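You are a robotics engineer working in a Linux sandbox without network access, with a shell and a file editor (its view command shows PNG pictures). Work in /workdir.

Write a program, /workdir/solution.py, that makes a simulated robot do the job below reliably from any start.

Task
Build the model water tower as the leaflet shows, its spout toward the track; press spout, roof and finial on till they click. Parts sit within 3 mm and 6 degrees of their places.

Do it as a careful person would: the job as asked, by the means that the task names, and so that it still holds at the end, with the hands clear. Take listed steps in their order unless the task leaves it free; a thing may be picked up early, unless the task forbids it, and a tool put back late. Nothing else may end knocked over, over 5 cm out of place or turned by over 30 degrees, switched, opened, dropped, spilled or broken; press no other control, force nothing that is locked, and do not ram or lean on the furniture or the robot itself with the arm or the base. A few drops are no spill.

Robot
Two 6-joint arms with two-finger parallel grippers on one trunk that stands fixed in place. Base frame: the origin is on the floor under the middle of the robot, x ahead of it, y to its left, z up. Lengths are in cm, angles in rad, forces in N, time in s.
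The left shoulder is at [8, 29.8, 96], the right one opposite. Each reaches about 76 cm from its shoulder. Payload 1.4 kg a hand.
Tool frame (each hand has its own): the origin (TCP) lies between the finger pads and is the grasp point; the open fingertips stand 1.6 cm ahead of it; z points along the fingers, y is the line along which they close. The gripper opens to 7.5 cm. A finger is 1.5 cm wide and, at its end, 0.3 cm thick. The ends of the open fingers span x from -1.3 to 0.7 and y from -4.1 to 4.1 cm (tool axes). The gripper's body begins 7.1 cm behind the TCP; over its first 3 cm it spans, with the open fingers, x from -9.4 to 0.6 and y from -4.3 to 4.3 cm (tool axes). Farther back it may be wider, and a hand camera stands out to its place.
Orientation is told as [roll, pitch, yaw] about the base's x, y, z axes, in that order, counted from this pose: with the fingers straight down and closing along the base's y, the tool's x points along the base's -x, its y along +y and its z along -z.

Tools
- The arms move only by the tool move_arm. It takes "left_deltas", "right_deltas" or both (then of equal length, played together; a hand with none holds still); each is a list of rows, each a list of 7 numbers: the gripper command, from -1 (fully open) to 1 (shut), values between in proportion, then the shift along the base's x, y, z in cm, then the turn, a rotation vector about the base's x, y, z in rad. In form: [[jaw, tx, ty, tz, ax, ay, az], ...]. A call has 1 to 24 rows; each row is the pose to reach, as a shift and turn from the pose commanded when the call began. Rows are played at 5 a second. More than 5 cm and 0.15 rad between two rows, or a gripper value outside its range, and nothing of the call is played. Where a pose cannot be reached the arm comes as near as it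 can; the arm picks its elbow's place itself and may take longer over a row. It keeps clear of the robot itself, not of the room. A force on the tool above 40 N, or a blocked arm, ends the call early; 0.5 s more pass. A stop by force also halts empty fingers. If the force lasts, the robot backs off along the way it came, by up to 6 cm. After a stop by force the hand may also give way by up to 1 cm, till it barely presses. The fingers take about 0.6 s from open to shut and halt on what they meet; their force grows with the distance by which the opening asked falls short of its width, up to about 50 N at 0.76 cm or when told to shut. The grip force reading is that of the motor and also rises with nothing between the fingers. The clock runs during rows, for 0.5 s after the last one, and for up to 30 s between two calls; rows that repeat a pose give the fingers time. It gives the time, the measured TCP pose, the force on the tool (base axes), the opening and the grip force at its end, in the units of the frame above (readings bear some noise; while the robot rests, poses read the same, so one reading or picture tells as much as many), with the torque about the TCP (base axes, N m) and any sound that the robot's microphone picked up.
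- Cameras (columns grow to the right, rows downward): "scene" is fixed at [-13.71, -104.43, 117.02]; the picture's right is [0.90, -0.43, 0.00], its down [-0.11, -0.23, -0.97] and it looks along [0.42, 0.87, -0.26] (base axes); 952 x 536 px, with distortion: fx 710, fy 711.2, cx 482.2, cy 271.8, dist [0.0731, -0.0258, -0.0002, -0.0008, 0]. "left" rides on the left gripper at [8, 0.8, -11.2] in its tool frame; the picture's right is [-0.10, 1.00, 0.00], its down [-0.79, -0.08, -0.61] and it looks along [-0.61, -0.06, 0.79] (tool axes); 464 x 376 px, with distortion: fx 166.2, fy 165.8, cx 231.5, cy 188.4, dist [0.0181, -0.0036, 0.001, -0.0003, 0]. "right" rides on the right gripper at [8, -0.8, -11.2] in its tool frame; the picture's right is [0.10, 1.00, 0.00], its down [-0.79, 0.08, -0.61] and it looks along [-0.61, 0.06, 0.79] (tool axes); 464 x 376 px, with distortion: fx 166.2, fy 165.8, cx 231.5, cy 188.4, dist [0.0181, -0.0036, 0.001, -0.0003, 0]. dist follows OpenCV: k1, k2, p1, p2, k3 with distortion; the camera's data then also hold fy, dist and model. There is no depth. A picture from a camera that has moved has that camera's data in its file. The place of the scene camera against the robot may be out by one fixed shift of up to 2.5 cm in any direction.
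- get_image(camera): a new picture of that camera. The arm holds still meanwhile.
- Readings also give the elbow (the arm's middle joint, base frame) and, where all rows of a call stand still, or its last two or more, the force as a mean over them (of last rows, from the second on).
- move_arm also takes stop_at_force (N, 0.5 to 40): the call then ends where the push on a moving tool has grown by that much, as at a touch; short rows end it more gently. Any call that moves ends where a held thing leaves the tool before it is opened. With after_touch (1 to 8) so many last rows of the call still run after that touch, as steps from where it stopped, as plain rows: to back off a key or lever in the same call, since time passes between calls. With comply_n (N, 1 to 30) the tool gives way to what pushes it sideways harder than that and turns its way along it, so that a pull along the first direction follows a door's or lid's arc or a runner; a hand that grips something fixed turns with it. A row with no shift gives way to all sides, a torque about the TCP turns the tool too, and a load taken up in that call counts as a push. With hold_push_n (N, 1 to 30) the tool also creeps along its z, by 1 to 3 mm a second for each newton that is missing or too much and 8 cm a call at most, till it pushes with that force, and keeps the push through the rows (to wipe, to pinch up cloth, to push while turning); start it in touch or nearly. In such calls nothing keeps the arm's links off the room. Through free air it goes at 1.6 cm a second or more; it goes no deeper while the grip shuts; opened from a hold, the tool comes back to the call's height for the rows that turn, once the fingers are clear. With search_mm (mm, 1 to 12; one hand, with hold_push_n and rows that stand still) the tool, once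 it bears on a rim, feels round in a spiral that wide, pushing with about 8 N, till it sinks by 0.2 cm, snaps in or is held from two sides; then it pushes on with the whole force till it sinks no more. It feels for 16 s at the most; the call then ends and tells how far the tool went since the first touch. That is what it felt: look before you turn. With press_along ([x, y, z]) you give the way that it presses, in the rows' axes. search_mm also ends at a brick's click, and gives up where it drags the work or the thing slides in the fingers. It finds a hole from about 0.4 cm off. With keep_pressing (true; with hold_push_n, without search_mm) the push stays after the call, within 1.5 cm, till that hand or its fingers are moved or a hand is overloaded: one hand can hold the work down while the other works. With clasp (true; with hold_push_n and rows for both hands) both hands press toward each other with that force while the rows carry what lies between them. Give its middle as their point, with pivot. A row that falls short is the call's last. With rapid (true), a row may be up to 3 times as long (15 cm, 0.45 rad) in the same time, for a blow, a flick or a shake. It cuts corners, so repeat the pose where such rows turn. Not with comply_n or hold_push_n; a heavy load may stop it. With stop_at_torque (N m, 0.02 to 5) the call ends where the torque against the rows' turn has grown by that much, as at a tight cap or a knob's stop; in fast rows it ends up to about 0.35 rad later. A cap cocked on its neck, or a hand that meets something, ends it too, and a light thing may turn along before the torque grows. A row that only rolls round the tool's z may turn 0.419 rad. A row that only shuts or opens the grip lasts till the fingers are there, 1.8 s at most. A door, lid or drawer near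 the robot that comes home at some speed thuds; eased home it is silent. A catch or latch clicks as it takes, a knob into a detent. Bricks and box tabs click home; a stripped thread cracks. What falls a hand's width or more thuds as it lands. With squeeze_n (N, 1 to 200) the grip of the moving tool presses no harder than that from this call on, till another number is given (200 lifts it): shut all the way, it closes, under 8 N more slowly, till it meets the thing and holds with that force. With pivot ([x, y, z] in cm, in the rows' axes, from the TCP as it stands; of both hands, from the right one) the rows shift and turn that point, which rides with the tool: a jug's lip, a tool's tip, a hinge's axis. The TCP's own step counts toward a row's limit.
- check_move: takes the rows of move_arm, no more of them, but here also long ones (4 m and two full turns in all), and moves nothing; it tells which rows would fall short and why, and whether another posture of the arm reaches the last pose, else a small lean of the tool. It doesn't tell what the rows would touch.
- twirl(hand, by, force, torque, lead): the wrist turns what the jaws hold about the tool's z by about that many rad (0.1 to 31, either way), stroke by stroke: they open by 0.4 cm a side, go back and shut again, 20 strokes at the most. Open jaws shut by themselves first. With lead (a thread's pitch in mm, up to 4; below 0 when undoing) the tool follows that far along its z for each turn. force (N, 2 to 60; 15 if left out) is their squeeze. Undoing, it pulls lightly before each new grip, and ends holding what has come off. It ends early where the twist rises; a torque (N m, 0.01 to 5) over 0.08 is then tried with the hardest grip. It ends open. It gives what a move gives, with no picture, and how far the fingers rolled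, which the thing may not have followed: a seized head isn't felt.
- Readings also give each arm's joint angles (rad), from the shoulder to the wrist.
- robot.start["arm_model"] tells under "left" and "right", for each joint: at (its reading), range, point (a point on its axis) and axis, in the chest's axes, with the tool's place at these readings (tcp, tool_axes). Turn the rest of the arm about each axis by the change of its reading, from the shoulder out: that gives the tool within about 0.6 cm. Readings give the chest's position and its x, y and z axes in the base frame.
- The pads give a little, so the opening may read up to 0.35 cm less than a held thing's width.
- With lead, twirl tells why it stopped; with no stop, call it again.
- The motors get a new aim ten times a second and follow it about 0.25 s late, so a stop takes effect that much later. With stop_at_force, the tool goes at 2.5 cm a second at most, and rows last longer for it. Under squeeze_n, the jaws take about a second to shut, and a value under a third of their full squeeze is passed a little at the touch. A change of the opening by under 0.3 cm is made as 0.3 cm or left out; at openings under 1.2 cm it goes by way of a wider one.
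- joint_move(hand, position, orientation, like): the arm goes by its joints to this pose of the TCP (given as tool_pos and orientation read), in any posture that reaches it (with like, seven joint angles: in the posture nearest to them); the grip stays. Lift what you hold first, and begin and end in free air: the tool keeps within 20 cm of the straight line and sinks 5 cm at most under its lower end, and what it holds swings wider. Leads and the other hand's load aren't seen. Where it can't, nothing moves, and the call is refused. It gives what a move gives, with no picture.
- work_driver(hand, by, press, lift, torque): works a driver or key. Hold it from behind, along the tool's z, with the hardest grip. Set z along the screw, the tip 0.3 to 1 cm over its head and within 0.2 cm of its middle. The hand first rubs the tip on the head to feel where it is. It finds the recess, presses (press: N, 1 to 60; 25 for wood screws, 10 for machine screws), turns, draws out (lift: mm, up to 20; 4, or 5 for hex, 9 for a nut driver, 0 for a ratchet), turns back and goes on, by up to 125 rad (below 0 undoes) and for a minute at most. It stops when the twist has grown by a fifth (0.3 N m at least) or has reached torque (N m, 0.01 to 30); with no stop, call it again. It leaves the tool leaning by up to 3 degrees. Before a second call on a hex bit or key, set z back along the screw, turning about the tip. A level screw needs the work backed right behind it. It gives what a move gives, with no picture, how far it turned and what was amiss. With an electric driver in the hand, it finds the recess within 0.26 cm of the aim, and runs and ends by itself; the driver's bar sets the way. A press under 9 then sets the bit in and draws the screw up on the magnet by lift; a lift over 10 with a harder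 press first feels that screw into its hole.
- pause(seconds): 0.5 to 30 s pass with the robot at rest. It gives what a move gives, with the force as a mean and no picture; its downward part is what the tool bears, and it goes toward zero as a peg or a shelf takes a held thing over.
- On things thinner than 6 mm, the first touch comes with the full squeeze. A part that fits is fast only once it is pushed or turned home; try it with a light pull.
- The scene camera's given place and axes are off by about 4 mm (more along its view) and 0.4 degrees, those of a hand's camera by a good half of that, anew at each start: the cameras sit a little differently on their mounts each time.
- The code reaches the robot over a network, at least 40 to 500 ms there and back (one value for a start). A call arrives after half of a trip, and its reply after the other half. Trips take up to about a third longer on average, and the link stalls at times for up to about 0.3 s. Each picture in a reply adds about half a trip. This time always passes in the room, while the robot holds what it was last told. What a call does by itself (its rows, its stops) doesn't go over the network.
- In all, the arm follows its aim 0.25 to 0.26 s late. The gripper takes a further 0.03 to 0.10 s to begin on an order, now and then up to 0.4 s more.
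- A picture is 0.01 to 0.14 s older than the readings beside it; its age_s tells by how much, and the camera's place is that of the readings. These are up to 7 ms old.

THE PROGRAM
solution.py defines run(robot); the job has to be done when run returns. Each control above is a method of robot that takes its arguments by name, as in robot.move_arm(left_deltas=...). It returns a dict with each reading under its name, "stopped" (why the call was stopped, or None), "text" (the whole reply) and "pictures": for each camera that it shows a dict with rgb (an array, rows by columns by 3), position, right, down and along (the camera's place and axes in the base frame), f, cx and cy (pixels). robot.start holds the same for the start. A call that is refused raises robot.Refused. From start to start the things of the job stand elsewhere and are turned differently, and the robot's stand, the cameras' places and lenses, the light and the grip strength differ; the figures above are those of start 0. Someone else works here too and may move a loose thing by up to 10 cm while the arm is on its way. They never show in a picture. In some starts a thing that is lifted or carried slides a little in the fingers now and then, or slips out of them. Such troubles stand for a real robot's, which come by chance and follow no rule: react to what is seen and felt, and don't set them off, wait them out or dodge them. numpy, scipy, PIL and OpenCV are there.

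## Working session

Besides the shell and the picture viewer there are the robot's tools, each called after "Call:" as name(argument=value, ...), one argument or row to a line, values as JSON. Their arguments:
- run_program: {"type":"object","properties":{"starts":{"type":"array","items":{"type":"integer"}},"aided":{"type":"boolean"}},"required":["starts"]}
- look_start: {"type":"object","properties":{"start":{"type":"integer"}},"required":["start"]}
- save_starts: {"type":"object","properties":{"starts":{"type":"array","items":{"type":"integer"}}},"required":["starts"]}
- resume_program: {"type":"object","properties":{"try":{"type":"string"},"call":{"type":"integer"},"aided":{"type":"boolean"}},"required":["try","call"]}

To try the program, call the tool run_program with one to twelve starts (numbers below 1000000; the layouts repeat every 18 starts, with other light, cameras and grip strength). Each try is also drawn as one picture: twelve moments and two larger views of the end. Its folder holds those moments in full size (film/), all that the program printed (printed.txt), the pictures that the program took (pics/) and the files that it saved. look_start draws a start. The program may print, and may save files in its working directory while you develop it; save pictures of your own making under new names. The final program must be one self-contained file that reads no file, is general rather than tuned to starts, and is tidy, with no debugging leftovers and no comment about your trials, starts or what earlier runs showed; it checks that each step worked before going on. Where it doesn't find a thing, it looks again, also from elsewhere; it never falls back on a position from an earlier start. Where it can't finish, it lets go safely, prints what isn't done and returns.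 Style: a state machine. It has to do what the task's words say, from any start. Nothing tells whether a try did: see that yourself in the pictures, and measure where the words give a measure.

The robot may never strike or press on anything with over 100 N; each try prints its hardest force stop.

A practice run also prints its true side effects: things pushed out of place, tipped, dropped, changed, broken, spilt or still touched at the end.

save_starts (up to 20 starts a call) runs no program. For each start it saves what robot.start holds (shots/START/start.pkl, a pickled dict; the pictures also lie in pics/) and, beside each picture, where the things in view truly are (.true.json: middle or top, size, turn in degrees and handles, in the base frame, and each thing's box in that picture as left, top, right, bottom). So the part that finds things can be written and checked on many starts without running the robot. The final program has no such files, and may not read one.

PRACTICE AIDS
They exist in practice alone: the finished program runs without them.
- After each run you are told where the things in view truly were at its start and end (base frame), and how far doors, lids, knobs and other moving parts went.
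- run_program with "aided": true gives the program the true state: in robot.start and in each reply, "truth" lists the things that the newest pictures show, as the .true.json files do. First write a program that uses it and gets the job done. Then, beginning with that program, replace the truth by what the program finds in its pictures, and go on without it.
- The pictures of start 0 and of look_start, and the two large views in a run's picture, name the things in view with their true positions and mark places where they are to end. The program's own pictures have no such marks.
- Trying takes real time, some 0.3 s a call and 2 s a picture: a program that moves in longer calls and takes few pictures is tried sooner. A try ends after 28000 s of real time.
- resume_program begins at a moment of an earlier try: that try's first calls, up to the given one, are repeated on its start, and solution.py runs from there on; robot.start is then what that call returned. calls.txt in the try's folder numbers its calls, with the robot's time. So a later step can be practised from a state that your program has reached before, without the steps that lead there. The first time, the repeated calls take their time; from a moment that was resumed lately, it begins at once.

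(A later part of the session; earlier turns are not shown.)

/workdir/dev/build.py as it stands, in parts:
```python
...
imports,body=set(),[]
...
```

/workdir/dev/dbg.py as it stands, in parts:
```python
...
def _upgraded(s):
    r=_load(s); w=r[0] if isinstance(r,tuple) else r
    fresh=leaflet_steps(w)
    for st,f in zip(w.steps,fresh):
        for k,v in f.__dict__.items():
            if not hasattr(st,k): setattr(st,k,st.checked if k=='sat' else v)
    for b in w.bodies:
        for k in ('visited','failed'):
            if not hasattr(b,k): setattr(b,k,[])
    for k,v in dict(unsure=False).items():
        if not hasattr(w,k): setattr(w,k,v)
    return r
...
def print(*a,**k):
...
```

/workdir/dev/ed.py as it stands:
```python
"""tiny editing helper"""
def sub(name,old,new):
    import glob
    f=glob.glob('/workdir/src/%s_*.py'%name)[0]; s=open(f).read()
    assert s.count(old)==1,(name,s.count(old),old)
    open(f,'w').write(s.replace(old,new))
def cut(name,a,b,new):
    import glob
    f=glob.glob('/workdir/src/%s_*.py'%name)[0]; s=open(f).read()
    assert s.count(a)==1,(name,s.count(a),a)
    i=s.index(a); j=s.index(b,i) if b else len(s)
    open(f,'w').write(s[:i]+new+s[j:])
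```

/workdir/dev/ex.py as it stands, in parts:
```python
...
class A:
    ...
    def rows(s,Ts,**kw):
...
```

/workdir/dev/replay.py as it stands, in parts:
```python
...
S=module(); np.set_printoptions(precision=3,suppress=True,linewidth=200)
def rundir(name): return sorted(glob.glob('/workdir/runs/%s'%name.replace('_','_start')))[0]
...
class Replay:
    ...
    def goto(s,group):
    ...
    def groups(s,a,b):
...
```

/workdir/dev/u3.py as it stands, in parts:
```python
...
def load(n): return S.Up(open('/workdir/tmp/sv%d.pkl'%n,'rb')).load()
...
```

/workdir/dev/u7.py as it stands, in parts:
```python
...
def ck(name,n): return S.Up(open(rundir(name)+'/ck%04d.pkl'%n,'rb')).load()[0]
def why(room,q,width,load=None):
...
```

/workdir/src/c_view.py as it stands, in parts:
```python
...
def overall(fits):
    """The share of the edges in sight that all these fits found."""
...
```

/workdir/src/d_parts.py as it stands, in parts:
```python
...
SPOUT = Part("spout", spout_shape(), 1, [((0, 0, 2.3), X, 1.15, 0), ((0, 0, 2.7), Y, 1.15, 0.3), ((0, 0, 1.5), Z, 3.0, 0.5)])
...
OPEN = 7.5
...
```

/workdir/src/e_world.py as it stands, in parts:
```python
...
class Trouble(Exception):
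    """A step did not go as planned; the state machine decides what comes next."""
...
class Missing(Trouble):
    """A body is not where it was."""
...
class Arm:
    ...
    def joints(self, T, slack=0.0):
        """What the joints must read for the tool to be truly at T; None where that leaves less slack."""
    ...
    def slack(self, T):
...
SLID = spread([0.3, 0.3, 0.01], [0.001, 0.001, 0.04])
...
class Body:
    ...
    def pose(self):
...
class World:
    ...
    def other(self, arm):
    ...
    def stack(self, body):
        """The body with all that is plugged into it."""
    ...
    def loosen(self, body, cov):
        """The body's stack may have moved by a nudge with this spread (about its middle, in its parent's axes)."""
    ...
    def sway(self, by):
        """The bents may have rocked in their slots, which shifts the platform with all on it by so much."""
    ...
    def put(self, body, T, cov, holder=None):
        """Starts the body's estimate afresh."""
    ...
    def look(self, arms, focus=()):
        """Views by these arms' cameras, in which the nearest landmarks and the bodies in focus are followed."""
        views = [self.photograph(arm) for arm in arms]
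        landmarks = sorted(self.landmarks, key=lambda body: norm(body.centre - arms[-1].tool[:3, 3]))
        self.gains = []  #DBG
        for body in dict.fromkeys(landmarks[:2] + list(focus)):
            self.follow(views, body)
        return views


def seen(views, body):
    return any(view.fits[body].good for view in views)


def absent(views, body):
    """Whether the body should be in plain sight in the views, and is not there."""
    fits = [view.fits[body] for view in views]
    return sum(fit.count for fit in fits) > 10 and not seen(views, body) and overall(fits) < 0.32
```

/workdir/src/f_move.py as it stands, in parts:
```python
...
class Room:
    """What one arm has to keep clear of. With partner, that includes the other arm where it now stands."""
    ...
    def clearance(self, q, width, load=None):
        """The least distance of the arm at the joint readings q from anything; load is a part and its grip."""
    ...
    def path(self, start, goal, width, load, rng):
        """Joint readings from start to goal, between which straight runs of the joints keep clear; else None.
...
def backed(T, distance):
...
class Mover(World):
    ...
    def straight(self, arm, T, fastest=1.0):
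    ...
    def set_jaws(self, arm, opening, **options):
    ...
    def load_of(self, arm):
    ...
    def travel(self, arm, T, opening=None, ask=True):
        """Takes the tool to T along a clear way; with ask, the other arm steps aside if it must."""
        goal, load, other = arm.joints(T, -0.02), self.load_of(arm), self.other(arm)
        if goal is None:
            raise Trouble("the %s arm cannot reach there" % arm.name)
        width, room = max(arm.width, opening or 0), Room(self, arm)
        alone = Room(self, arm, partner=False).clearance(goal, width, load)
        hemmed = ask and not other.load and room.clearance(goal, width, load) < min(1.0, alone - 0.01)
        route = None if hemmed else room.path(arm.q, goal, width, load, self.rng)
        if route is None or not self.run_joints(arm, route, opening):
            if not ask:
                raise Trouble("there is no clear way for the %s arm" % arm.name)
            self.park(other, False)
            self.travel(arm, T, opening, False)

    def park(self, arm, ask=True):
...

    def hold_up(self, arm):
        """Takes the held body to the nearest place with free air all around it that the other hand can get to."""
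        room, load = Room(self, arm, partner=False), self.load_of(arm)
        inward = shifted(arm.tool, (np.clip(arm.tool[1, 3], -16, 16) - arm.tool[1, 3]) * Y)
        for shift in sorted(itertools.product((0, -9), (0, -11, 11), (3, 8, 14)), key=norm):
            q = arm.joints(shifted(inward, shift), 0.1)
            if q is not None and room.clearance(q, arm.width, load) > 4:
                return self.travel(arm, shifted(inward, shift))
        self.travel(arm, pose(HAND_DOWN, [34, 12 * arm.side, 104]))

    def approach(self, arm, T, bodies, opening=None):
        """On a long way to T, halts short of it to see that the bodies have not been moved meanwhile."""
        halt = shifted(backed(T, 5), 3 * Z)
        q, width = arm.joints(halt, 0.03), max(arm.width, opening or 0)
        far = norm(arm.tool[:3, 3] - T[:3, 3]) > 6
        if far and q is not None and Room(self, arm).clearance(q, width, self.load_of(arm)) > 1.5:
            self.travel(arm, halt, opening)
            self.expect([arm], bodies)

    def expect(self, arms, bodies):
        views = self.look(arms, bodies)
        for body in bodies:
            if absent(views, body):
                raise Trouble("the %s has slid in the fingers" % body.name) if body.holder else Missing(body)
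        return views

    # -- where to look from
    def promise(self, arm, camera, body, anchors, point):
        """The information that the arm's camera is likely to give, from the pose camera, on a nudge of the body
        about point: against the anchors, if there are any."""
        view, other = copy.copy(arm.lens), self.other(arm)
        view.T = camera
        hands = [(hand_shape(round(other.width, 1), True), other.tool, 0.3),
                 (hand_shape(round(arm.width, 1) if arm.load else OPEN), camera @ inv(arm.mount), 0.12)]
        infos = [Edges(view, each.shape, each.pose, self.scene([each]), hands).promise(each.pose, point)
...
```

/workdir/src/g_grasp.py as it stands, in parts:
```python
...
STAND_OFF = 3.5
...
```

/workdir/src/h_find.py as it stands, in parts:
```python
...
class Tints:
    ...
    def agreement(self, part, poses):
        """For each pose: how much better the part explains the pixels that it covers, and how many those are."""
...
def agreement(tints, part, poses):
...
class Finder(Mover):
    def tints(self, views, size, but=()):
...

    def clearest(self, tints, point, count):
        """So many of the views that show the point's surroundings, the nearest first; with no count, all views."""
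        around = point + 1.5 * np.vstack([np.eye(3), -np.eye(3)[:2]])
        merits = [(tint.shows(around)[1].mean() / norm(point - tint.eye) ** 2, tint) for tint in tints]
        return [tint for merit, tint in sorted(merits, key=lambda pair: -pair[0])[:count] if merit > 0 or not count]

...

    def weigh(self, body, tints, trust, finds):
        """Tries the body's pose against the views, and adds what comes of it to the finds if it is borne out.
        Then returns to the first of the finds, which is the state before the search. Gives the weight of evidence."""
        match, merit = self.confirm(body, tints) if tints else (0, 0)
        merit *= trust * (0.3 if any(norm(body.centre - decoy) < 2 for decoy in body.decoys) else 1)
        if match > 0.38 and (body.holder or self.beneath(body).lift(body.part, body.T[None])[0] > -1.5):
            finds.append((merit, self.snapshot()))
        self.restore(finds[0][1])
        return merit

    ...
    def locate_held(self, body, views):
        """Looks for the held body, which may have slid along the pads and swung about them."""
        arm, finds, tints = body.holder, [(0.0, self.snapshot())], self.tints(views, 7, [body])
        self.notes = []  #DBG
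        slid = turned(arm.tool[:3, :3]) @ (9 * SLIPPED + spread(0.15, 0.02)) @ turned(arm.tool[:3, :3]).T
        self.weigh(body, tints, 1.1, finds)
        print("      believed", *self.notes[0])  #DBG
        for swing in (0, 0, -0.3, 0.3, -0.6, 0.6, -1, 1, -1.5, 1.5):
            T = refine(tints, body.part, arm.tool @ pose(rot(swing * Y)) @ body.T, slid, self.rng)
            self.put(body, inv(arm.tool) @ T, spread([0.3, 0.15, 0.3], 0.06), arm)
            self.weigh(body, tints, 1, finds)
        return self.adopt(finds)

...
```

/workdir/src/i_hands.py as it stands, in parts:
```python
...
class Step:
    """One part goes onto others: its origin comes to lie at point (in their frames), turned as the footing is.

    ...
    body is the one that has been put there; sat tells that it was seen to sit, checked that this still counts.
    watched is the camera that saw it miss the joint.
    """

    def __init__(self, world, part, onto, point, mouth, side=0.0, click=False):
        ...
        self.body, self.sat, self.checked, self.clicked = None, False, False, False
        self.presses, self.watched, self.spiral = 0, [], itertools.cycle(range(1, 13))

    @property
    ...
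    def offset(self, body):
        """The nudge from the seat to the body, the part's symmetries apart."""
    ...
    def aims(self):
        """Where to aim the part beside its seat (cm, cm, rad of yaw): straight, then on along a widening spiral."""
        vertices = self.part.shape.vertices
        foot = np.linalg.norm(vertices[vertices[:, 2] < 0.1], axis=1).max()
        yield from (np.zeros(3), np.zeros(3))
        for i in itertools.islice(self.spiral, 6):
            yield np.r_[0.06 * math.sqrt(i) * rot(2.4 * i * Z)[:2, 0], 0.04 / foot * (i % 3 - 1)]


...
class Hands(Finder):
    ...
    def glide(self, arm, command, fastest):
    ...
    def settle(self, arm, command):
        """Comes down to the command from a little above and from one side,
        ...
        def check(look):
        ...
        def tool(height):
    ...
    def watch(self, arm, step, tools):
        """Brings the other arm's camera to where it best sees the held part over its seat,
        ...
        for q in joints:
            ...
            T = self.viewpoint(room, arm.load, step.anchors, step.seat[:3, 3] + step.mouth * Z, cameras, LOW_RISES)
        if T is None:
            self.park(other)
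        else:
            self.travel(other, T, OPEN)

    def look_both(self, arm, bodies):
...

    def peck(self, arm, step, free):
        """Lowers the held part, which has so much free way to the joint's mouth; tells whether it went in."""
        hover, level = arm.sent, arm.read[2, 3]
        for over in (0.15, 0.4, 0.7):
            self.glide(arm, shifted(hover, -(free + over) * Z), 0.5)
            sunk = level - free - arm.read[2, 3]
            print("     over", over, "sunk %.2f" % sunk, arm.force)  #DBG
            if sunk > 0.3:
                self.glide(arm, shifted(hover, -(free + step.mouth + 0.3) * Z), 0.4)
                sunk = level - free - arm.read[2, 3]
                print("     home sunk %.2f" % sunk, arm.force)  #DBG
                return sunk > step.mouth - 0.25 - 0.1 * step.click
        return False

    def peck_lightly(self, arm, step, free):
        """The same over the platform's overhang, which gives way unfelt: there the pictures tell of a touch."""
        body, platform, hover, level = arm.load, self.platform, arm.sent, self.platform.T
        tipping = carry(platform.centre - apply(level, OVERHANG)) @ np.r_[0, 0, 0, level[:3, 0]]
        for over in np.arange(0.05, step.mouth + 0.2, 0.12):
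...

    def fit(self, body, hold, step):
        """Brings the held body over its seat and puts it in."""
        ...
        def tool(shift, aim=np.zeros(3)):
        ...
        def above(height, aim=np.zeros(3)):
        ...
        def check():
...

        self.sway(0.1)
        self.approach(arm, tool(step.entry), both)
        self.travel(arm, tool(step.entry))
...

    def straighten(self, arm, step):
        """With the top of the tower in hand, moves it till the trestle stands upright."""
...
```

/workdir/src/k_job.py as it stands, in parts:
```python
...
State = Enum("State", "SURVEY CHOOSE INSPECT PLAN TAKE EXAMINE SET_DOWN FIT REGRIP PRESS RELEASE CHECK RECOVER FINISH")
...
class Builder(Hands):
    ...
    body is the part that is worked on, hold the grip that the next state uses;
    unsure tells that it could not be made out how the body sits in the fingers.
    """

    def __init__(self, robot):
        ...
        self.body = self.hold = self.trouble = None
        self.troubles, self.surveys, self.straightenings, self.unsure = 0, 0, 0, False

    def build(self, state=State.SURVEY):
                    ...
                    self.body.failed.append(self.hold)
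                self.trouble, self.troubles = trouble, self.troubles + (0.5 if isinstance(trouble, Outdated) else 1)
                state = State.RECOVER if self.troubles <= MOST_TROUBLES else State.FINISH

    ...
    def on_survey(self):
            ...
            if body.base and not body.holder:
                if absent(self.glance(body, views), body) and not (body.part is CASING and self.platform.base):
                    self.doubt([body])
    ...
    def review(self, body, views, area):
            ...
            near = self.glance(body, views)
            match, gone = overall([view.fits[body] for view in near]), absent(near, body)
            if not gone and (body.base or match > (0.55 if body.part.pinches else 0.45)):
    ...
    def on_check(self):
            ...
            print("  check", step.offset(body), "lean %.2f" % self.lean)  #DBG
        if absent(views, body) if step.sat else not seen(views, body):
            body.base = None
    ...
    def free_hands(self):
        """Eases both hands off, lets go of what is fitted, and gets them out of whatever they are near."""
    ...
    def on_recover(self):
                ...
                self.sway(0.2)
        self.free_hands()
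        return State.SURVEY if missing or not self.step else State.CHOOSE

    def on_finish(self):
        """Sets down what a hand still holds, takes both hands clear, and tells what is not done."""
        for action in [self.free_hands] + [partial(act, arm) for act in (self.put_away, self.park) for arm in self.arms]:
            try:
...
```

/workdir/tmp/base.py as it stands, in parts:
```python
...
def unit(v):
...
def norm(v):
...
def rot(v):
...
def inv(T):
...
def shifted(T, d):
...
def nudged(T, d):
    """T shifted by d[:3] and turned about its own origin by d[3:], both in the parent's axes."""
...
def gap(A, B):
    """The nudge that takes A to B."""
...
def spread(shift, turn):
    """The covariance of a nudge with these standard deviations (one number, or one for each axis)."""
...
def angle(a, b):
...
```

View /workdir/m.png

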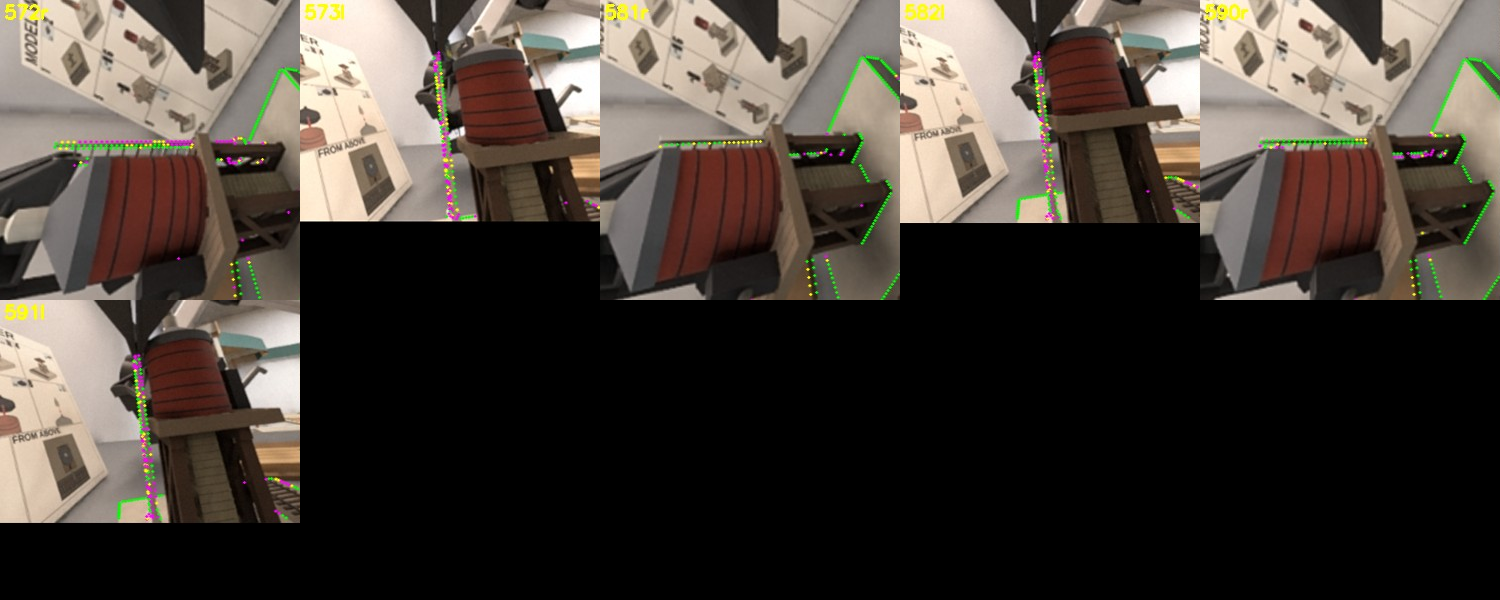

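```bash
cd /workdir; python dev/lg.py 028_17 176 574 bb | cut -c1-250 | head -48; cd dev; export OMP_NUM_THREADS=1; cat > /tmp/t9.py <<'EOF'
import sys; sys.path.insert(0,'/workdir/dev')
from u7 import *
w=ck('028_17',572)
for a in w.arms: print(a.name,a.tool[:3,3].round(1),a.tool[:3,2].round(2),a.q.round(2),a.width,why(Room(w,a),a.q,a.width),why(Room(w,a),a.q,7.5))
EOF
python /tmp/t9.py
```

```text
== 181 PLAN bent
   plan [('left', [36.4, 13.9, 75.7], [-0.24, -0.42, -0.87], 5.2, 6.2, ('left', [33.7, 8.8, 80.5], [-0.4 , -0.77, -0.5 ], 5.2, 6.9] 6.53
== 181 TAKE bent
== 193 PLAN bent
   plan [('left', [36.4, 13.8, 78. ], [-0.23, -0.42, -0.87], 5.07, None, ('left', [33.8, 8.8, 80.6], [-0.4 , -0.77, -0.49], 5.07, 6.77] 0.66
== 193 FIT bent
     home sunk 0.44 [0.4 2.3 3.5]
     home sunk 0.42 [1.6 2.2 3.4]
     home sunk 0.42 [1.5 1. 3.9]
     home sunk 0.42 [0.1 2.7 5.4]
     home sunk 0.43 [-2.5 -1.2 3.6]
fit: the bent does not go in
== 312 EXAMINE bent
== 320 PLAN bent
   plan [('left', [33.8, 9.3, 92.3], [-0.4 , -0.78, -0.49], 5.07, None, ('left', [33.8, 8.8, 80.6], [-0.41, -0.78, -0.48], 5.07, 6.77] 4.67
== 320 FIT bent
     home sunk 0.76 [-2.8 0.3 3.7]
== 413 RELEASE bent
== 416 CHECK bent
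== 425 PLAN bent
   plan [('right', [27.1, -13.2, 80. ], [-0., -0., -1.], 5.2, 6.9, ('right', [31.2, 3.9, 80.4], [-0., -0., -1.], 5.2, 6.9] 8.24e-06
== 425 TAKE bent
== 436 PLAN bent
   plan [('right', [27.1, -13.3, 82.4], [-0.01, -0. , -1. ], 5.1, None, ('right', [31.2, 3.9, 80.4], [0.01, 0.01, -1. ], 5.1, 6.8] 6.37e-05
== 436 FIT bent
     home sunk 0.89 [2.2 5.5 6.9]
== 454 RELEASE bent
== 457 CHECK bent
== 469 PLAN platform
   plan [('left', [24.6, 33.7, 75.3], [-0.13, 0.13, -0.98], 5.8, 7.5, ('left', [31.8, 5. , 81.8], [-0., -0., -1.], 5.8, 7.5] 0.92
== 469 TAKE platform
== 479 PLAN platform
   plan [('left', [24.6, 33.8, 77.7], [-0.13, 0.14, -0.98], 5.69, None, ('left', [31.8, 4.9, 81.8], [-0.01, -0.01, -1. ], 5.69, 7.39] 3.30e-05
== 479 FIT platform
     home sunk 0.58 [-2. 2. 8.4]
== 501 RELEASE platform
== 507 CHECK platform
== 516 PLAN spout
   plan [('left', [27. , 25.6, 74.7], [0.02, -0.1 , -0.99], 3.0, 4.7, ('left', [48.5, -0.3, 74. ], [0.09, 0.05, -0.99], 3.0, 4.7, ('right', [49.2, -1.3, 73.8], [0., 0., -1.], 1.15, 1.75, ('right', [31.7, -21.2, 74.3
== 516 TAKE spout
== 526 PLAN spout
   plan [('left', [27.1, 25.6, 77.1], [0.02, -0.1 , -0.99], 2.9, None, ('left', [48.6, -0.3, 74. ], [0.11, 0.07, -0.99], 2.9, 4.6, ('right', [49.2, -1.3, 73.8], [0., 0., -1.], 1.15, 1.75, ('right', [31.7, -21.2, 74.
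== 526 SET_DOWN spout
== 546 PLAN spout
   plan [('right', [49.4, -1.4, 74. ], [-0.04, 0.1 , -0.99], 1.15, 1.75, ('right', [31.7, -21.3, 74.6], [0. , 0.1 , -0.99], 1.15, 1.75, ('right', [31.7, -22. , 74.3], [0. , 0.59, -0.81], 1.15, 2.84, ('right', [48.4,
== 546 TAKE spout
== 561 PLAN spout
   plan [('right', [49.5, -1.1, 76.5], [-0.08, 0.06, -0.99], 1.04, None, ('right', [31.7, -21.3, 74.8], [0.01, 0.09, -1. ], 1.04, 1.64, ('right', [31.7, -22. , 74.3], [0. , 0.59, -0.81], 1.15, 2.84, ('right', [48.4,
left [ 29.1  31.  100. ] [ 0. -0. -1.] [-0.03  0.07  1.68  1.44  1.53 -0.05] 7.5 [('self', 5.88), ('[38.5 84.  11.5]@[0.6 3.8 1.5]', 16.31)] [('self', 5.88), ('[38.5 84.  11.5]@[0.6 3.8 1.5]', 16.31)]
right [ 31.3 -21.5  78. ] [ 0.01  0.06 -1.  ] [0.11 0.23 2.47 0.34 1.53 1.71] 1.64 [('[ 2.   0.8 12.8]@[-0.1  4.4 -8.2]', 0.88), ('[1.2 4.2 3.1]@[-0.4  0.8  1.5]', 2.97)] [('[ 2.   0.8 12.8]@[-1.3  6.3 -4. ]', 0.17), ('[19.  22.   1.6]@[-0.6  3.8  1.5]', 2.89)]
```

```bash
cd /workdir; python dev/lg.py 028_17 193 250 | cut -c1-150 | grep -v "look"; python dev/lg.py 028_17 385 416 | cut -c1-150 | grep -v "look"; python dev/ov.py 028_17 212,213,233,234
```

```text
         bent err [0.06 0. -0.06] y-181 t90
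== 193 PLAN bent
   plan [('left', [36.4, 13.8, 78. ], [-0.23, -0.42, -0.87], 5.07, None, ('left', [33.8, 8.8, 80.6], [-0.4 , -0.77, -0.49], 5.07, 6.77] 0.66
== 193 FIT bent
         bent err [0.04 -0.06 0.03] y-1 t1
         bent err [-0.02 0.02 0.11] y-1 t1
         bent err [0.01 0.08 0.09] y-1 t0
         bent err [-0.01 0.02 0.05] y-1 t1
         bent err [0.08 0.15 -0.02] y0 t0
  hover [0. 0. 0.] [0.144 -0.012 1.021 0.003 -0.003 0.005]
         bent err [0.07 0.09 -0.02] y0 t0
  hover [0. 0. 0.] [-0.069 0.053 0.923 0.009 -0.002 0. ]
         bent err [0.01 0.13 -0.07] y-1 t1
  hover [0. 0. 0.] [0.077 0.099 1.176 0.01 -0.005 -0.002]
         bent err [0.08 0.11 -0.11] y-1 t1
  hover [0. 0. 0.] [0.04 0.046 1.033 0.002 -0.001 -0.004]
     over 0.15 sunk 0.04 [-0.5 -1.1 2.6]
     over 0.4 sunk 0.11 [-1.9 -0.3 3.1]
     over 0.7 sunk 0.14 [3.1 3. 2.2]
         bent err [0.09 0.18 -0.06] y0 t1
  hover [0. 0. 0.] [0.053 0.027 1.083 0.006 -0.003 -0.002]
     over 0.15 sunk -0.00 [-2.6 0.6 1.7]
     over 0.4 sunk 0.03 [1.7 0.8 1. ]
     over 0.7 sunk 0.09 [-2.4 -0.2 4.6]
         bent err [0.08 0.14 -0.11] y-1 t1
  hover [0.063 0.082 -0.015] [-0.084 0.048 1.035 -0.005 0.004 -0.015]
         bent err [-0.02 0.15 -0.05] y-1 t1
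  hover [0.063 0.082 -0.015] [0.02 0.081 1.096 0. 0.002 -0.014]
     over 0.15 sunk 0.08 [-1.9 -0.4 1.7]
     over 0.4 sunk 0.09 [1.9 1.6 1.9]
     over 0.7 sunk 0.14 [0.6 2.4 5.4]
         bent err [-0. 0.09 -0.11] y0 t1
  hover [-0.118 -0.021 0. ] [-0.047 0.042 1.03 0.006 -0.001 0.001]
         ('bent', 1, 12.6, 205, 0.5, 0.52, 0, 'TAKEN') bent err [0.05 0.09 -0.43] y-1 t1
  hover [-0.118 -0.021 0. ] [-0.128 0.123 0.719 0.053 -0.019 0.002]
         bent err [-0.02 0.07 -0.49] y-1 t3
  hover [-0.118 -0.021 0. ] [-0.233 0.103 0.855 0.028 -0.008 -0.003]
         bent err [0.05 0.09 -0.44] y-1 t4
  hover [-0.118 -0.021 0. ] [-0.169 0.1 0.902 0.021 -0.008 0. ]
         bent err [0. 0.09 0.06] y1 t1
  hover [0.059 0.19 0.015] [0.059 0.168 1.1 -0.014 -0. 0.016]
     over 0.15 sunk -0.04 [-0.7 -0.4 0.8]
     over 0.4 sunk 0.01 [-1.6 0.2 4.1]
     over 0.7 sunk 0.05 [-0.9 1.1 5.5]
         ('bent', 1, 8.5, 172, 0.48, 0.51, 0, 'TAKEN') bent err [0.03 0.11 -0.05] y-1 t1
  hover [-0.18 -0.104 -0.015] [-0.178 0.083 0.994 0.037 -0.009 -0.018]
         bent err [0.07 0.16 -0.01] y-1 t1
  hover [-0.18 -0.104 -0.015] [-0.265 0.103 0.933 0.03 -0.002 -0.023]
         bent err [0.02 0.22 -0.02] y-1 t2
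  hover [-0.18 -0.104 -0.015] [-0.11 0.02 1.024 0.018 -0.004 -0.019]
         ('bent', 1, 27.9, 180, 0.41, 0.55, 0, 'TAKEN') bent err [-0.05 0.01 0.01] y-1 t3
  hover [-0.18 -0.104 -0.015] [-0.343 -0.472 1.162 -0.058 0.011 -0.009]
         bent err [0.01 0.02 0.06] y-1 t1
  hover [-0.18 -0.104 -0.015] [-0.154 -0.248 1.108 -0.026 0.005 -0.005]
     over 0.15 sunk -0.08 [-1.8 -0.3 2.3]
     over 0.4 sunk -0.02 [-1.7 0.1 4.3]
     over 0.7 sunk 0.02 [-2.7 -0.9 5.4]
         bent err [0. 0.11 -0. ] y0 t0
  hover [-0.044 0.041 0. ] [-0.052 0.047 1.039 0.002 0.002 -0.002]
     over 0.15 sunk 0.07 [-1.8 -0.8 2.4]
     over 0.4 sunk 0.27 [-0.9 -0.2 1.9]
     over 0.7 sunk 0.67 [0.8 0.4 0. ]
     home sunk 0.76 [-2.8 0.3 3.7]
== 413 RELEASE bent
== 416 CHECK bent
```

View /workdir/m.png

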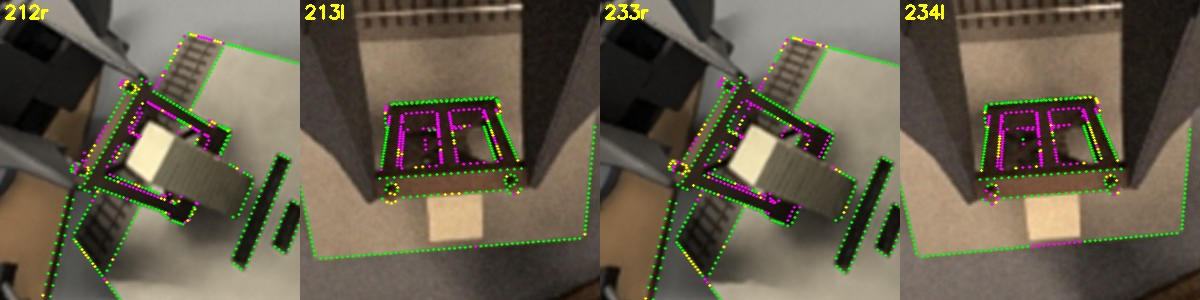

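```bash
cd /workdir; python dev/lg.py 028_16 596 630 | cut -c1-170; python dev/ov.py 028_16 608,613,616,617
```

```text
   #597 look r tre[0.63/142] finial[0.61/26]
         finial err [-0.23 -0.31 0.03] y-128 t90
   #599 look r tre[0.67/128] finial[0.53/29]
         finial err [-0.24 -0.27 0.04] y-128 t90
  grasp error [0.034 -0.069 0.094 0.002 0.008 -0.005]
   #601 look r tre[0.68/127] finial[0.52/28]
         finial err [-0.24 -0.24 0.04] y-128 t90
  grasp error [0.024 -0.059 -0.042 -0. 0.003 -0.002]
  shut 1.18 1.3 [4.6 3.2 2.1]
   #605 look r tre[0.65/142] finial[!0.37/21]
         finial err [-0.17 -0.17 -0.03] y-128 t90
== 605 EXAMINE finial
   #607 look r foo[!0.30/7] tre[0.65/176]
   #609 look l foo[0.46/151]
   #611 look l foo[0.50/159]
      believed 6 finial [45.396 0.104 77.83 ] [-0.994 0.001 -0.108] 0.48/20 0.00/0! 0.00/0!
      found 11 finial [45.795 -0.185 78.594] [-0.434 -0.101 -0.895] 0.52/26 0.00/0! 0.00/0!
      found 9 finial [45.396 0.166 77.661] [-0.982 -0.027 0.188] 0.60/18 0.53/4! 0.61/4!
== 611 PLAN finial
   plan [('right', [45.6, -0.1, 78.9], [0.02, 0.07, -1. ], 1.18, None, ('right', [30.7, 11.6, 89.9], [0.44, 0.02, -0.9 ], 1.18, 2.88] 1.09
== 611 FIT finial
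   #616 look l foo[0.61/207] tan[0.85/23] roof[0.76/62] finial[!0.44/4]
   #617 look r foo[0.58/138] tan[0.64/121] roof[0.82/76] finial[!0.18/19]
         finial err [-0.64 -0.17 0.54] y127 t66
fit: the finial has slid in the fingers
== 617 RECOVER finial
== 617 CHOOSE finial
== 617 CHECK roof
   #618 look l foo[0.61/208] tan[0.85/22] atform[0.60/70] tank[0.77/60] roof[0.76/62]
   #619 look r foo[0.56/139] tan[0.65/120] atform[0.56/82] tank[0.70/64] roof[0.80/76]
         ('tank', 1, 10.2, 107, 0.71, 0.74, 0.1, 'TAKEN') roof err [0.08 0.04 -0.11] y-60 t0
  check [0.034 0.006 0.062 -0.015 -0.003 -0. ] lean 0.01
== 619 CHOOSE roof
      truth [31.1 11.9 87.2] (-62.0, 0) est [30.646 11.568 87.096] 132 1
== 619 EXAMINE finial
   #621 look r foo[0.61/125] tan[0.68/114]
   #623 look l foo[0.58/156] tan[0.64/43]
   #625 look l foo[0.58/158] tan[0.68/40]
      believed 1 finial [30.766 11.511 94.659] [-0.434 -0.101 -0.895] 0.21/23! 0.00/0! 0.00/0!
      NOT found 3 finial [31.403 11.593 94.425] [-0.452 -0.073 -0.889] 0.34/17! 0.00/0! 0.00/0!
      NOT found 3 finial [31.342 11.508 94.468] [-0.531 -0.116 -0.839] 0.31/18! 0.00/0! 0.00/0!
== 625 PLAN finial
   plan [('right', [30.8, 11.6, 95. ], [0.44, 0.02, -0.9 ], 1.18, None, ('right', [45.7, 0.1, 74.6], [0.43, -0.09, -0.9 ], 1.18, 2.88] None
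== 625 SET_DOWN finial
   #628 look r foo[0.82/51] tre[0.67/92] finial[!0.21/24]
         finial err [-1. -0.36 0.51] y112 t67
   #630 look r foo[0.76/52] tre[0.68/92] finial[!0.32/16 s10]
         finial err [-0.99 -0.43 0.5 ] y112 t67
  lowered [-0.029 0.016 -0.045] [-1.8 -0.8 -1.3] [0.001 -0.024 -0.377 -0.001 -0.004 -0.004]
```

View /workdir/m.png

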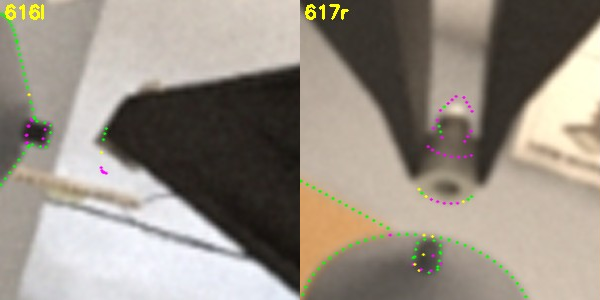

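```bash
cd /workdir/dev; export OMP_NUM_THREADS=1; cat > v11.py <<'EOF'
"""colour agreement of bodies where they are, and displaced"""
from replay import *
import pickle,time
S.print=lambda *a,**k:None
rng=np.random.default_rng(1); rows=[]
def col(w,vs,b):
    g,c=S.agreement(w.tints(vs,7 if b.part.pinches else 22,[b]),b.part,b.pose[None])[:,0]; return g/(c+1e-6),c
for name in sys.argv[2:]:
    d=rundir(name)
    marks=[(int(m.group(1)),m.group(2)) for m in re.finditer(r'^== (\d+) (\w+)',open(d+'/log.txt').read(),re.M)]
    for (a,st),(b,nx) in zip(marks,marks[1:]):
        if st not in('FIT','PLAN') or not os.path.exists(d+'/ck%04d.pkl'%a): continue
        r=Replay(name,a); w=r.w; step,body=w.step,w.body
        if st=='PLAN':
            if nx!='TAKE': continue
            b=a+7; focus=[body]
        elif r.state!='FIT': continue
        else: focus=step.bases+[body]; w.other(body.holder).width=7.5
        for g in r.groups(a+1,b)[:2]:
            arms=r.goto(g)
            if st=='PLAN': arms[0].width=min(7.5,min(p[2] for p in body.part.pinches)+1.7)
            vs=w.look(arms,focus)
            for x in focus:
                fits=[v.fits[x] for v in vs]
                if sum(f.count for f in fits)<=10 or x is w.footing: continue
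                row=[name,g[-1],x.name,'held' if x.holder else 'built' if x.base else 'loose',S.overall(fits),col(w,vs,x)[0]]
                if row[3]=='loose':
                    T=x.T
                    for far in (2.5,6):
                        t=rng.uniform(0,6.3); x.T=S.shifted(T,far*np.array([np.cos(t),np.sin(t),0])); row.append(col(w,vs,x)[0])
                    x.T=T
                rows.append(row)
pickle.dump(rows,open('/tmp/v11_%s.pkl'%sys.argv[1],'wb'))
EOF
(python v11.py 1 028_17 028_62 028_59 028_60 > /tmp/a1.txt 2>&1 & python v11.py 2 028_69 028_16 023_55 023_64 > /tmp/a2.txt 2>&1; wait); tail -3 /tmp/a[12].txt; python - <<'EOF'
import pickle,numpy as np
np.set_printoptions(precision=2,suppress=True,linewidth=200)
R=[r for i in '12' for r in pickle.load(open('/tmp/v11_%s.pkl'%i,'rb'))]
for k in sorted({(r[3],r[2]) for r in R}):
    A=np.array([r[4:] for r in R if (r[3],r[2])==k])
    print('%-22s%3d'%(' '.join(k),len(A)),'edges',np.percentile(A[:,0],[0,10,50]),'col',np.percentile(A[:,1],[0,10,50]),*[np.percentile(A[:,i],[50,90,100]) for i in range(2,A.shape[1])])
for r in R:
    if r[4]<.42: print(r[:4],np.round(r[4:],2))
EOF
```

```text
built bent             59 edges [0.25 0.34 0.67] col [0.05 0.22 0.35]
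built ladder            9 edges [0.42 0.45 0.63] col [0.06 0.08 0.33]
built platform         20 edges [0.5  0.58 0.64] col [0.03 0.06 0.35]
built roof             13 edges [0.61 0.67 0.69] col [-0.03  0.09  0.24]
built tank             10 edges [0.61 0.62 0.65] col [0.34 0.48 0.61]
held bent              36 edges [0.45 0.5  0.58] col [0.22 0.39 0.51]
held finial            13 edges [0.2  0.34 0.58] col [0.   0.   0.36]
held frost casing      16 edges [0.46 0.56 0.73] col [0.19 0.38 0.54]
held ladder            12 edges [0.54 0.57 0.7 ] col [0.04 0.06 0.3 ]
held platform          19 edges [0.54 0.59 0.68] col [0.11 0.16 0.36]
held roof              10 edges [0.54 0.54 0.68] col [0.19 0.26 0.33]
held spout             10 edges [0.55 0.58 0.6 ] col [0.21 0.25 0.39]
held tank              10 edges [0.51 0.55 0.61] col [0.39 0.45 0.62]
loose bent              2 edges [0.45 0.45 0.46] col [0.52 0.52 0.54] [-0.04  0.03  0.05] [-0.5  -0.42 -0.4 ]
loose finial           16 edges [0.31 0.37 0.6 ] col [0.15 0.2  0.3 ] [-0.2   0.13  0.32] [-0.25  0.06  0.13]
loose frost casing     20 edges [0.36 0.51 0.77] col [0.07 0.28 0.42] [-0.11  0.13  0.25] [-0.45 -0.25 -0.01]
loose ladder           14 edges [0.34 0.39 0.72] col [-0.14 -0.1   0.09] [-0.38 -0.22 -0.19] [-0.51 -0.34 -0.33]
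loose platform         16 edges [0.47 0.53 0.68] col [0.04 0.12 0.34] [0.03 0.18 0.29] [-0.37 -0.22  0.16]
loose roof             10 edges [0.54 0.57 0.67] col [0.4  0.41 0.45] [0.17 0.27 0.35] [-0.31  0.01  0.4 ]
loose spout            33 edges [0.42 0.52 0.58] col [-0.08  0.12  0.31] [-0.12  0.21  0.47] [-0.11  0.15  0.24]
loose tank             10 edges [0.64 0.67 0.69] col [0.41 0.42 0.54] [0.11 0.25 0.33] [-0.55  0.09  0.39]
['028_17', 486, 'bent', 'built'] [0.32 0.35]
['028_62', 276, 'spout', 'loose'] [ 0.42  0.31  0.41 -0.61]
['028_62', 728, 'ladder', 'loose'] [ 0.34 -0.11 -0.64 -0.33]
['028_62', 730, 'ladder', 'loose'] [ 0.38  0.02 -0.59 -0.5 ]
['028_62', 756, 'ladder', 'loose'] [ 0.42  0.01 -0.38 -0.7 ]
['028_59', 33, 'frost casing', 'loose'] [ 0.36  0.29  0.04 -0.36]
['028_59', 228, 'bent', 'built'] [0.35 0.4 ]
['028_59', 228, 'bent', 'built'] [0.36 0.44]
['028_60', 38, 'frost casing', 'loose'] [ 0.36  0.31 -0.51 -0.28]
['028_60', 234, 'bent', 'built'] [0.31 0.42]
['028_69', 620, 'finial', 'held'] [0.36 0.39]
['028_16', 283, 'bent', 'built'] [0.31 0.33]
['028_16', 617, 'finial', 'held'] [0.2  0.36]
['028_16', 648, 'finial', 'loose'] [ 0.35  0.28  0.32 -0.51]
['028_16', 776, 'ladder', 'built'] [0.42 0.08]
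['023_55', 641, 'finial', 'held'] [0.33 0.29]
['023_64', 195, 'bent', 'built'] [0.37 0.22]
['023_64', 198, 'bent', 'built'] [0.38 0.18]
['023_64', 234, 'bent', 'built'] [0.31 0.05]
['023_64', 289, 'bent', 'built'] [0.32 0.24]
['023_64', 292, 'bent', 'built'] [0.25 0.17]
['023_64', 618, 'finial', 'loose'] [ 0.31  0.21 -0.32 -0.27]
['023_64', 764, 'finial', 'loose'] [ 0.38  0.2  -0.4  -0.49]tail: option used in invalid context -- 3
```

```bash
cd /workdir/dev; export OMP_NUM_THREADS=1; cat > /tmp/e2.py <<'EOF'
import sys; sys.path.insert(0,'/workdir/dev')
from ed import *
# absent: second opinion by colour
cut('e','\n\ndef absent(views, body):',None,'')
sub('e','''        return views


def seen(''','''        return views

    def absent(self, views, body):
        """Whether the body's edges should be in plain sight in the views, and are not there."""
        fits = [view.fits[body] for view in views]
        return sum(fit.count for fit in fits) > 10 and not seen(views, body) and overall(fits) < 0.32


def seen(''')
sub('h','''    def clearest(self,''','''    def absent(self, views, body):
        """In deep shade the edges of a part are lost, but not its colour."""
        if not super().absent(views, body) or body.holder or not body.part.pinches:
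            return super().absent(views, body)
        gain, cover = agreement(self.tints(views, 7, [body]), body.part, body.pose[None])[:, 0]
        print("      colour", body.name, gain / (cover + 1e-6))  #DBG
        return gain < 0.13 * cover

    def clearest(self,''')
sub('k','if absent(self.glance','if self.absent(self.glance')
sub('k',', absent(near, body)',', self.absent(near, body)')
sub('k','if absent(views, body) if step.sat','if self.absent(views, body) if step.sat')
cut('f','    def expect(self','    # -- where to look','''    def expect(self, arms, bodies):
        """Looks, and makes sure that the bodies are there; the footing stands for all that is built on it."""
        built = [body for body in bodies if body in self.stack(self.footing)]
        views = self.look(arms, [self.footing] * bool(built) + bodies)
        for body in [self.footing] * bool(built) + [body for body in bodies if body not in built]:
            if self.absent(views, body):
                raise Trouble("the %s has slid in the fingers" % body.name) if body.holder else Missing(body)
        return views

''')
# travel: open only at the end where it is tight
sub('f','''        width, room = max(arm.width, opening or 0), Room(self, arm)
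''','''        width, room = max(arm.width, opening or 0), Room(self, arm)
        if width > arm.width + 0.5 and room.clearance(arm.q, width) < 1.5 and room.clearance(goal, arm.width) > 1:
            self.travel(arm, T, None, ask)
            return self.set_jaws(arm, opening)
''')
cut('f','    def hold_up(self','    def approach','''    def hold_up(self, arm):
        """Takes the held body to a near place in free air, where the other hand can see between the fingers."""
        room, load, start = Room(self, arm, partner=False), self.load_of(arm), arm.tool
        x, y = start[0, 3], np.clip(start[1, 3], -16, 16)
        tools = [pose(rot(turn * Z) @ start[:3, :3], place) for turn in np.arange(-3, 4) / 2
                 for place in itertools.product((x, x - 9), (y, y - 11, y + 11), (83, 89, 95))]

        def cost(T):
            hidden = abs(T[:3, 1] @ unit(self.other(arm).foot[:3, 3] - T[:3, 3]))
            return norm(gap(start, T) * [1, 1, 1, 3, 3, 3]) + 40 * hidden / arm.load.shape.radius

        for T in sorted(tools, key=cost):
            if arm.slack(T) > 0.1 and room.clearance(arm.joints(T), arm.width, load) > 4:
                return self.travel(arm, T)

''')
# held part: other poses must be clearly better
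sub('h','def weigh(self, body, tints, trust, finds):','def weigh(self, body, tints, trust, finds, toll=0.0):')
sub('h','''        merit *= trust * (0.3 if any(norm(body.centre - decoy) < 2 for decoy in body.decoys) else 1)
''','''        merit = trust * merit * (0.3 if any(norm(body.centre - decoy) < 2 for decoy in body.decoys) else 1) - toll
''')
sub('h','''            self.put(body, inv(arm.tool) @ T, spread([0.3, 0.15, 0.3], 0.06), arm)
            self.weigh(body, tints, 1, finds)
''','''            toll = 2 + 8 * angle(T[:3, 2], body.pose[:3, 2])
            self.put(body, inv(arm.tool) @ T, spread([0.3, 0.15, 0.3], 0.06), arm)
            self.weigh(body, tints, 1, finds, toll)
''')
# pecks
cut('i','    def peck(self','    def peck_lightly','''    def peck(self, arm, step, free):
        """Lowers the held part, which has so much free way to the joint's mouth; tells whether it went in.
        It must sink about as deep as the joint is, and deeper than where it was stopped before."""
        hover, level = arm.sent, arm.read[2, 3]
        for over in (0.15, 0.4, 0.7):
            self.glide(arm, shifted(hover, -(free + over) * Z), 0.5)
            print("     over", over, "sunk %.2f" % (level - free - arm.read[2, 3]), arm.force)  #DBG
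            if level - free - arm.read[2, 3] > 0.3:
                self.glide(arm, shifted(hover, -(free + step.mouth + 0.3) * Z), 0.4)
                sunk = level - free - arm.read[2, 3]
                print("     home sunk %.2f" % sunk, arm.force, arm.read[2, 3], step.stops)  #DBG
                if sunk > step.mouth - 0.25 - 0.1 * step.click and arm.read[2, 3] < np.median(step.stops or np.inf) - 0.2:
                    return True
                break
        step.stops.append(arm.read[2, 3])
        return False

''')
sub('i','''    watched is the camera that saw it miss the joint.
''','''    watched are the cameras that saw it miss the joint, stops the heights read at the latest misses.
''')
sub('i','''        self.presses, self.watched, self.spiral = 0, [], itertools.cycle(range(1, 13))
''','''        self.presses, self.watched, self.stops, self.spiral = 0, [], [], itertools.cycle(range(1, 13))
''')
sub('i','''        """Where to aim the part beside its seat (cm, cm, rad of yaw): straight, then on along a widening spiral."""
''','''        """Where to aim the part beside its seat (cm, cm, rad of yaw): straight, then on along a spiral."""
''')
sub('i','''        yield from (np.zeros(3), np.zeros(3))
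        for i in itertools.islice(self.spiral, 6):
''','''        yield np.zeros(3)
        for i in itertools.islice(self.spiral, 2):
''')
cut('i','        self.sway(0.1)\n        self.approach(arm, tool(step.entry), both)','    def straighten','''        def hover_at(aim, hover):
            """Corrects the command hover till the part stands just over the aim."""
            for _ in range(5):
                self.settle(arm, hover)
                check()
                hover = nudged(hover, 0.6 * gap(arm.tool, above(0.25, aim)))
                print("  hover", aim, step.offset(body))  #DBG
                if norm(step.offset(body)[:2] - aim[:2]) < 0.08:
                    break
            return hover

        self.sway(0.1)
        self.approach(arm, tool(step.entry), both)
        self.travel(arm, tool(step.entry))
        step.stops = []
        for _ in range(3):
            self.watch(arm, step, [above(0.3), backed(tool(0 * Z), STAND_OFF)])
            check()
            self.straight(arm, above(0.9))
            check()
            self.settle(arm, nudged(arm.sent, gap(arm.tool, above(0.45))))
            check()
            hover, last = nudged(arm.sent, gap(arm.tool, above(0.25))), np.zeros(3)
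            for aim in step.aims():
                hover, last = hover_at(aim, nudged(hover, gap(above(0.25, last), above(0.25, aim)))), aim
                peck = self.peck_lightly if step.part is SPOUT else self.peck
                went_in = peck(arm, step, step.offset(body)[2] - step.mouth)
                self.loosen(body, spread(0.02, 0.006))
                self.loosen(self.footing, SLID / 100)
                self.sway(0.15)
                if went_in or step.clicked:
                    return
            step.watched = step.watched[-1:] + [(self.other(arm), self.other(arm).camera)]
            self.straight(arm, above(1.2))
            self.loosen(body, spread(0.12, 0.02))
        raise Trouble("the %s does not go in" % body.name)

''')
sub('i','''        if T is None:
            self.park(other)
        else:
            self.travel(other, T, OPEN)
''','''        if T is None:
            self.park(other, False)
        else:
            self.travel(other, T, OPEN)
''')
# a trouble that comes twice running: start afresh
sub('k','''                self.trouble, self.troubles = trouble, self.troubles + (0.5 if isinstance(trouble, Outdated) else 1)
''','''                self.trouble, self.again = trouble, str(trouble) == str(self.trouble)
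                self.troubles += 0.5 if isinstance(trouble, Outdated) else 1
''')
sub('k','''        self.troubles, self.surveys, self.straightenings, self.unsure = 0, 0, 0, False
''','''        self.troubles = self.surveys = self.straightenings = 0
        self.unsure = self.again = False
''')
sub('k','''    unsure tells that it could not be made out how the body sits in the fingers.
''','''    unsure tells that it could not be made out how the body sits in the fingers,
    again that the latest trouble is the same as the one before.
''')
sub('k','''        self.free_hands()
        return State.SURVEY if missing or not self.step else State.CHOOSE
''','''        self.free_hands()
        for arm in self.arms * self.again:
            with suppress(Trouble):
                self.park(arm)
        return State.SURVEY if missing or not self.step else State.CHOOSE
''')
EOF
python /tmp/e2.py; sed -i 's/dict(unsure=False)/dict(unsure=False,again=False)/' dbg.py; grep -n "absent" ../src/*.py; python -c "from replay import *"
```

```text
../src/e_world.py:400:    def absent(self, views, body):
../src/f_move.py:227:            if self.absent(views, body):
../src/h_find.py:145:    def absent(self, views, body):
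../src/h_find.py:147:        if not super().absent(views, body) or body.holder or not body.part.pinches:
../src/h_find.py:148:            return super().absent(views, body)
../src/k_job.py:63:                if self.absent(self.glance(body, views), body) and not (body.part is CASING and self.platform.base):
../src/k_job.py:87:            match, gone = overall([view.fits[body] for view in near]), self.absent(near, body)
../src/k_job.py:257:        if self.absent(views, body) if step.sat else not seen(views, body):
```

```bash
cd /workdir/dev; export OMP_NUM_THREADS=1; python - <<'EOF'
from ed import *
sub('i','''                if sunk > step.mouth - 0.25 - 0.1 * step.click and arm.read[2, 3] < np.median(step.stops or np.inf) - 0.2:
''','''                deeper = np.median(step.stops or np.inf) - arm.read[2, 3]
                if sunk > step.mouth - 0.25 - 0.1 * step.click and deeper > step.mouth / 4:
''')
sub('i','''            self.watch(arm, step, [above(0.3), backed(tool(0 * Z), STAND_OFF)])
            check()
''','''            self.watch(arm, step, [above(0.3), backed(tool(0 * Z), STAND_OFF)])
            if norm(gap(arm.tool, tool(step.entry))[:3]) > 3:
                self.travel(arm, tool(step.entry))
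            check()
''')
sub('i','self.park(other, False)\n        else','self.park(other)\n        else')
EOF
cd ..; python dev/build.py; for p in roof finial platform tank; do echo $p; cat runs/02[38]*/log.txt | awk -v p="$p" '/^== /{on=($3=="FIT" && $0~p)} on && /home sunk|over 0.7/{printf "%s ", ($1=="home"?"H"$3:"m"$4)}'; echo; done
```

```text
roof
H0.60 H0.65 H0.71 H0.63 H0.52 H0.66 H0.64 H0.49 
finial
m0.41 H0.42 H0.48 m0.52 H0.54 m0.02 H0.42 m0.37 H0.38 H0.46 H0.47 
platform
m0.61 H0.63 m0.12 m0.53 H0.62 H0.75 H0.62 H0.60 H0.71 H0.58 m0.21 H0.73 H0.67 
tank
H0.71 m0.57 H0.79 H0.70 H0.77 m-0.05 H0.71 H0.73 H0.76 H0.64 
```

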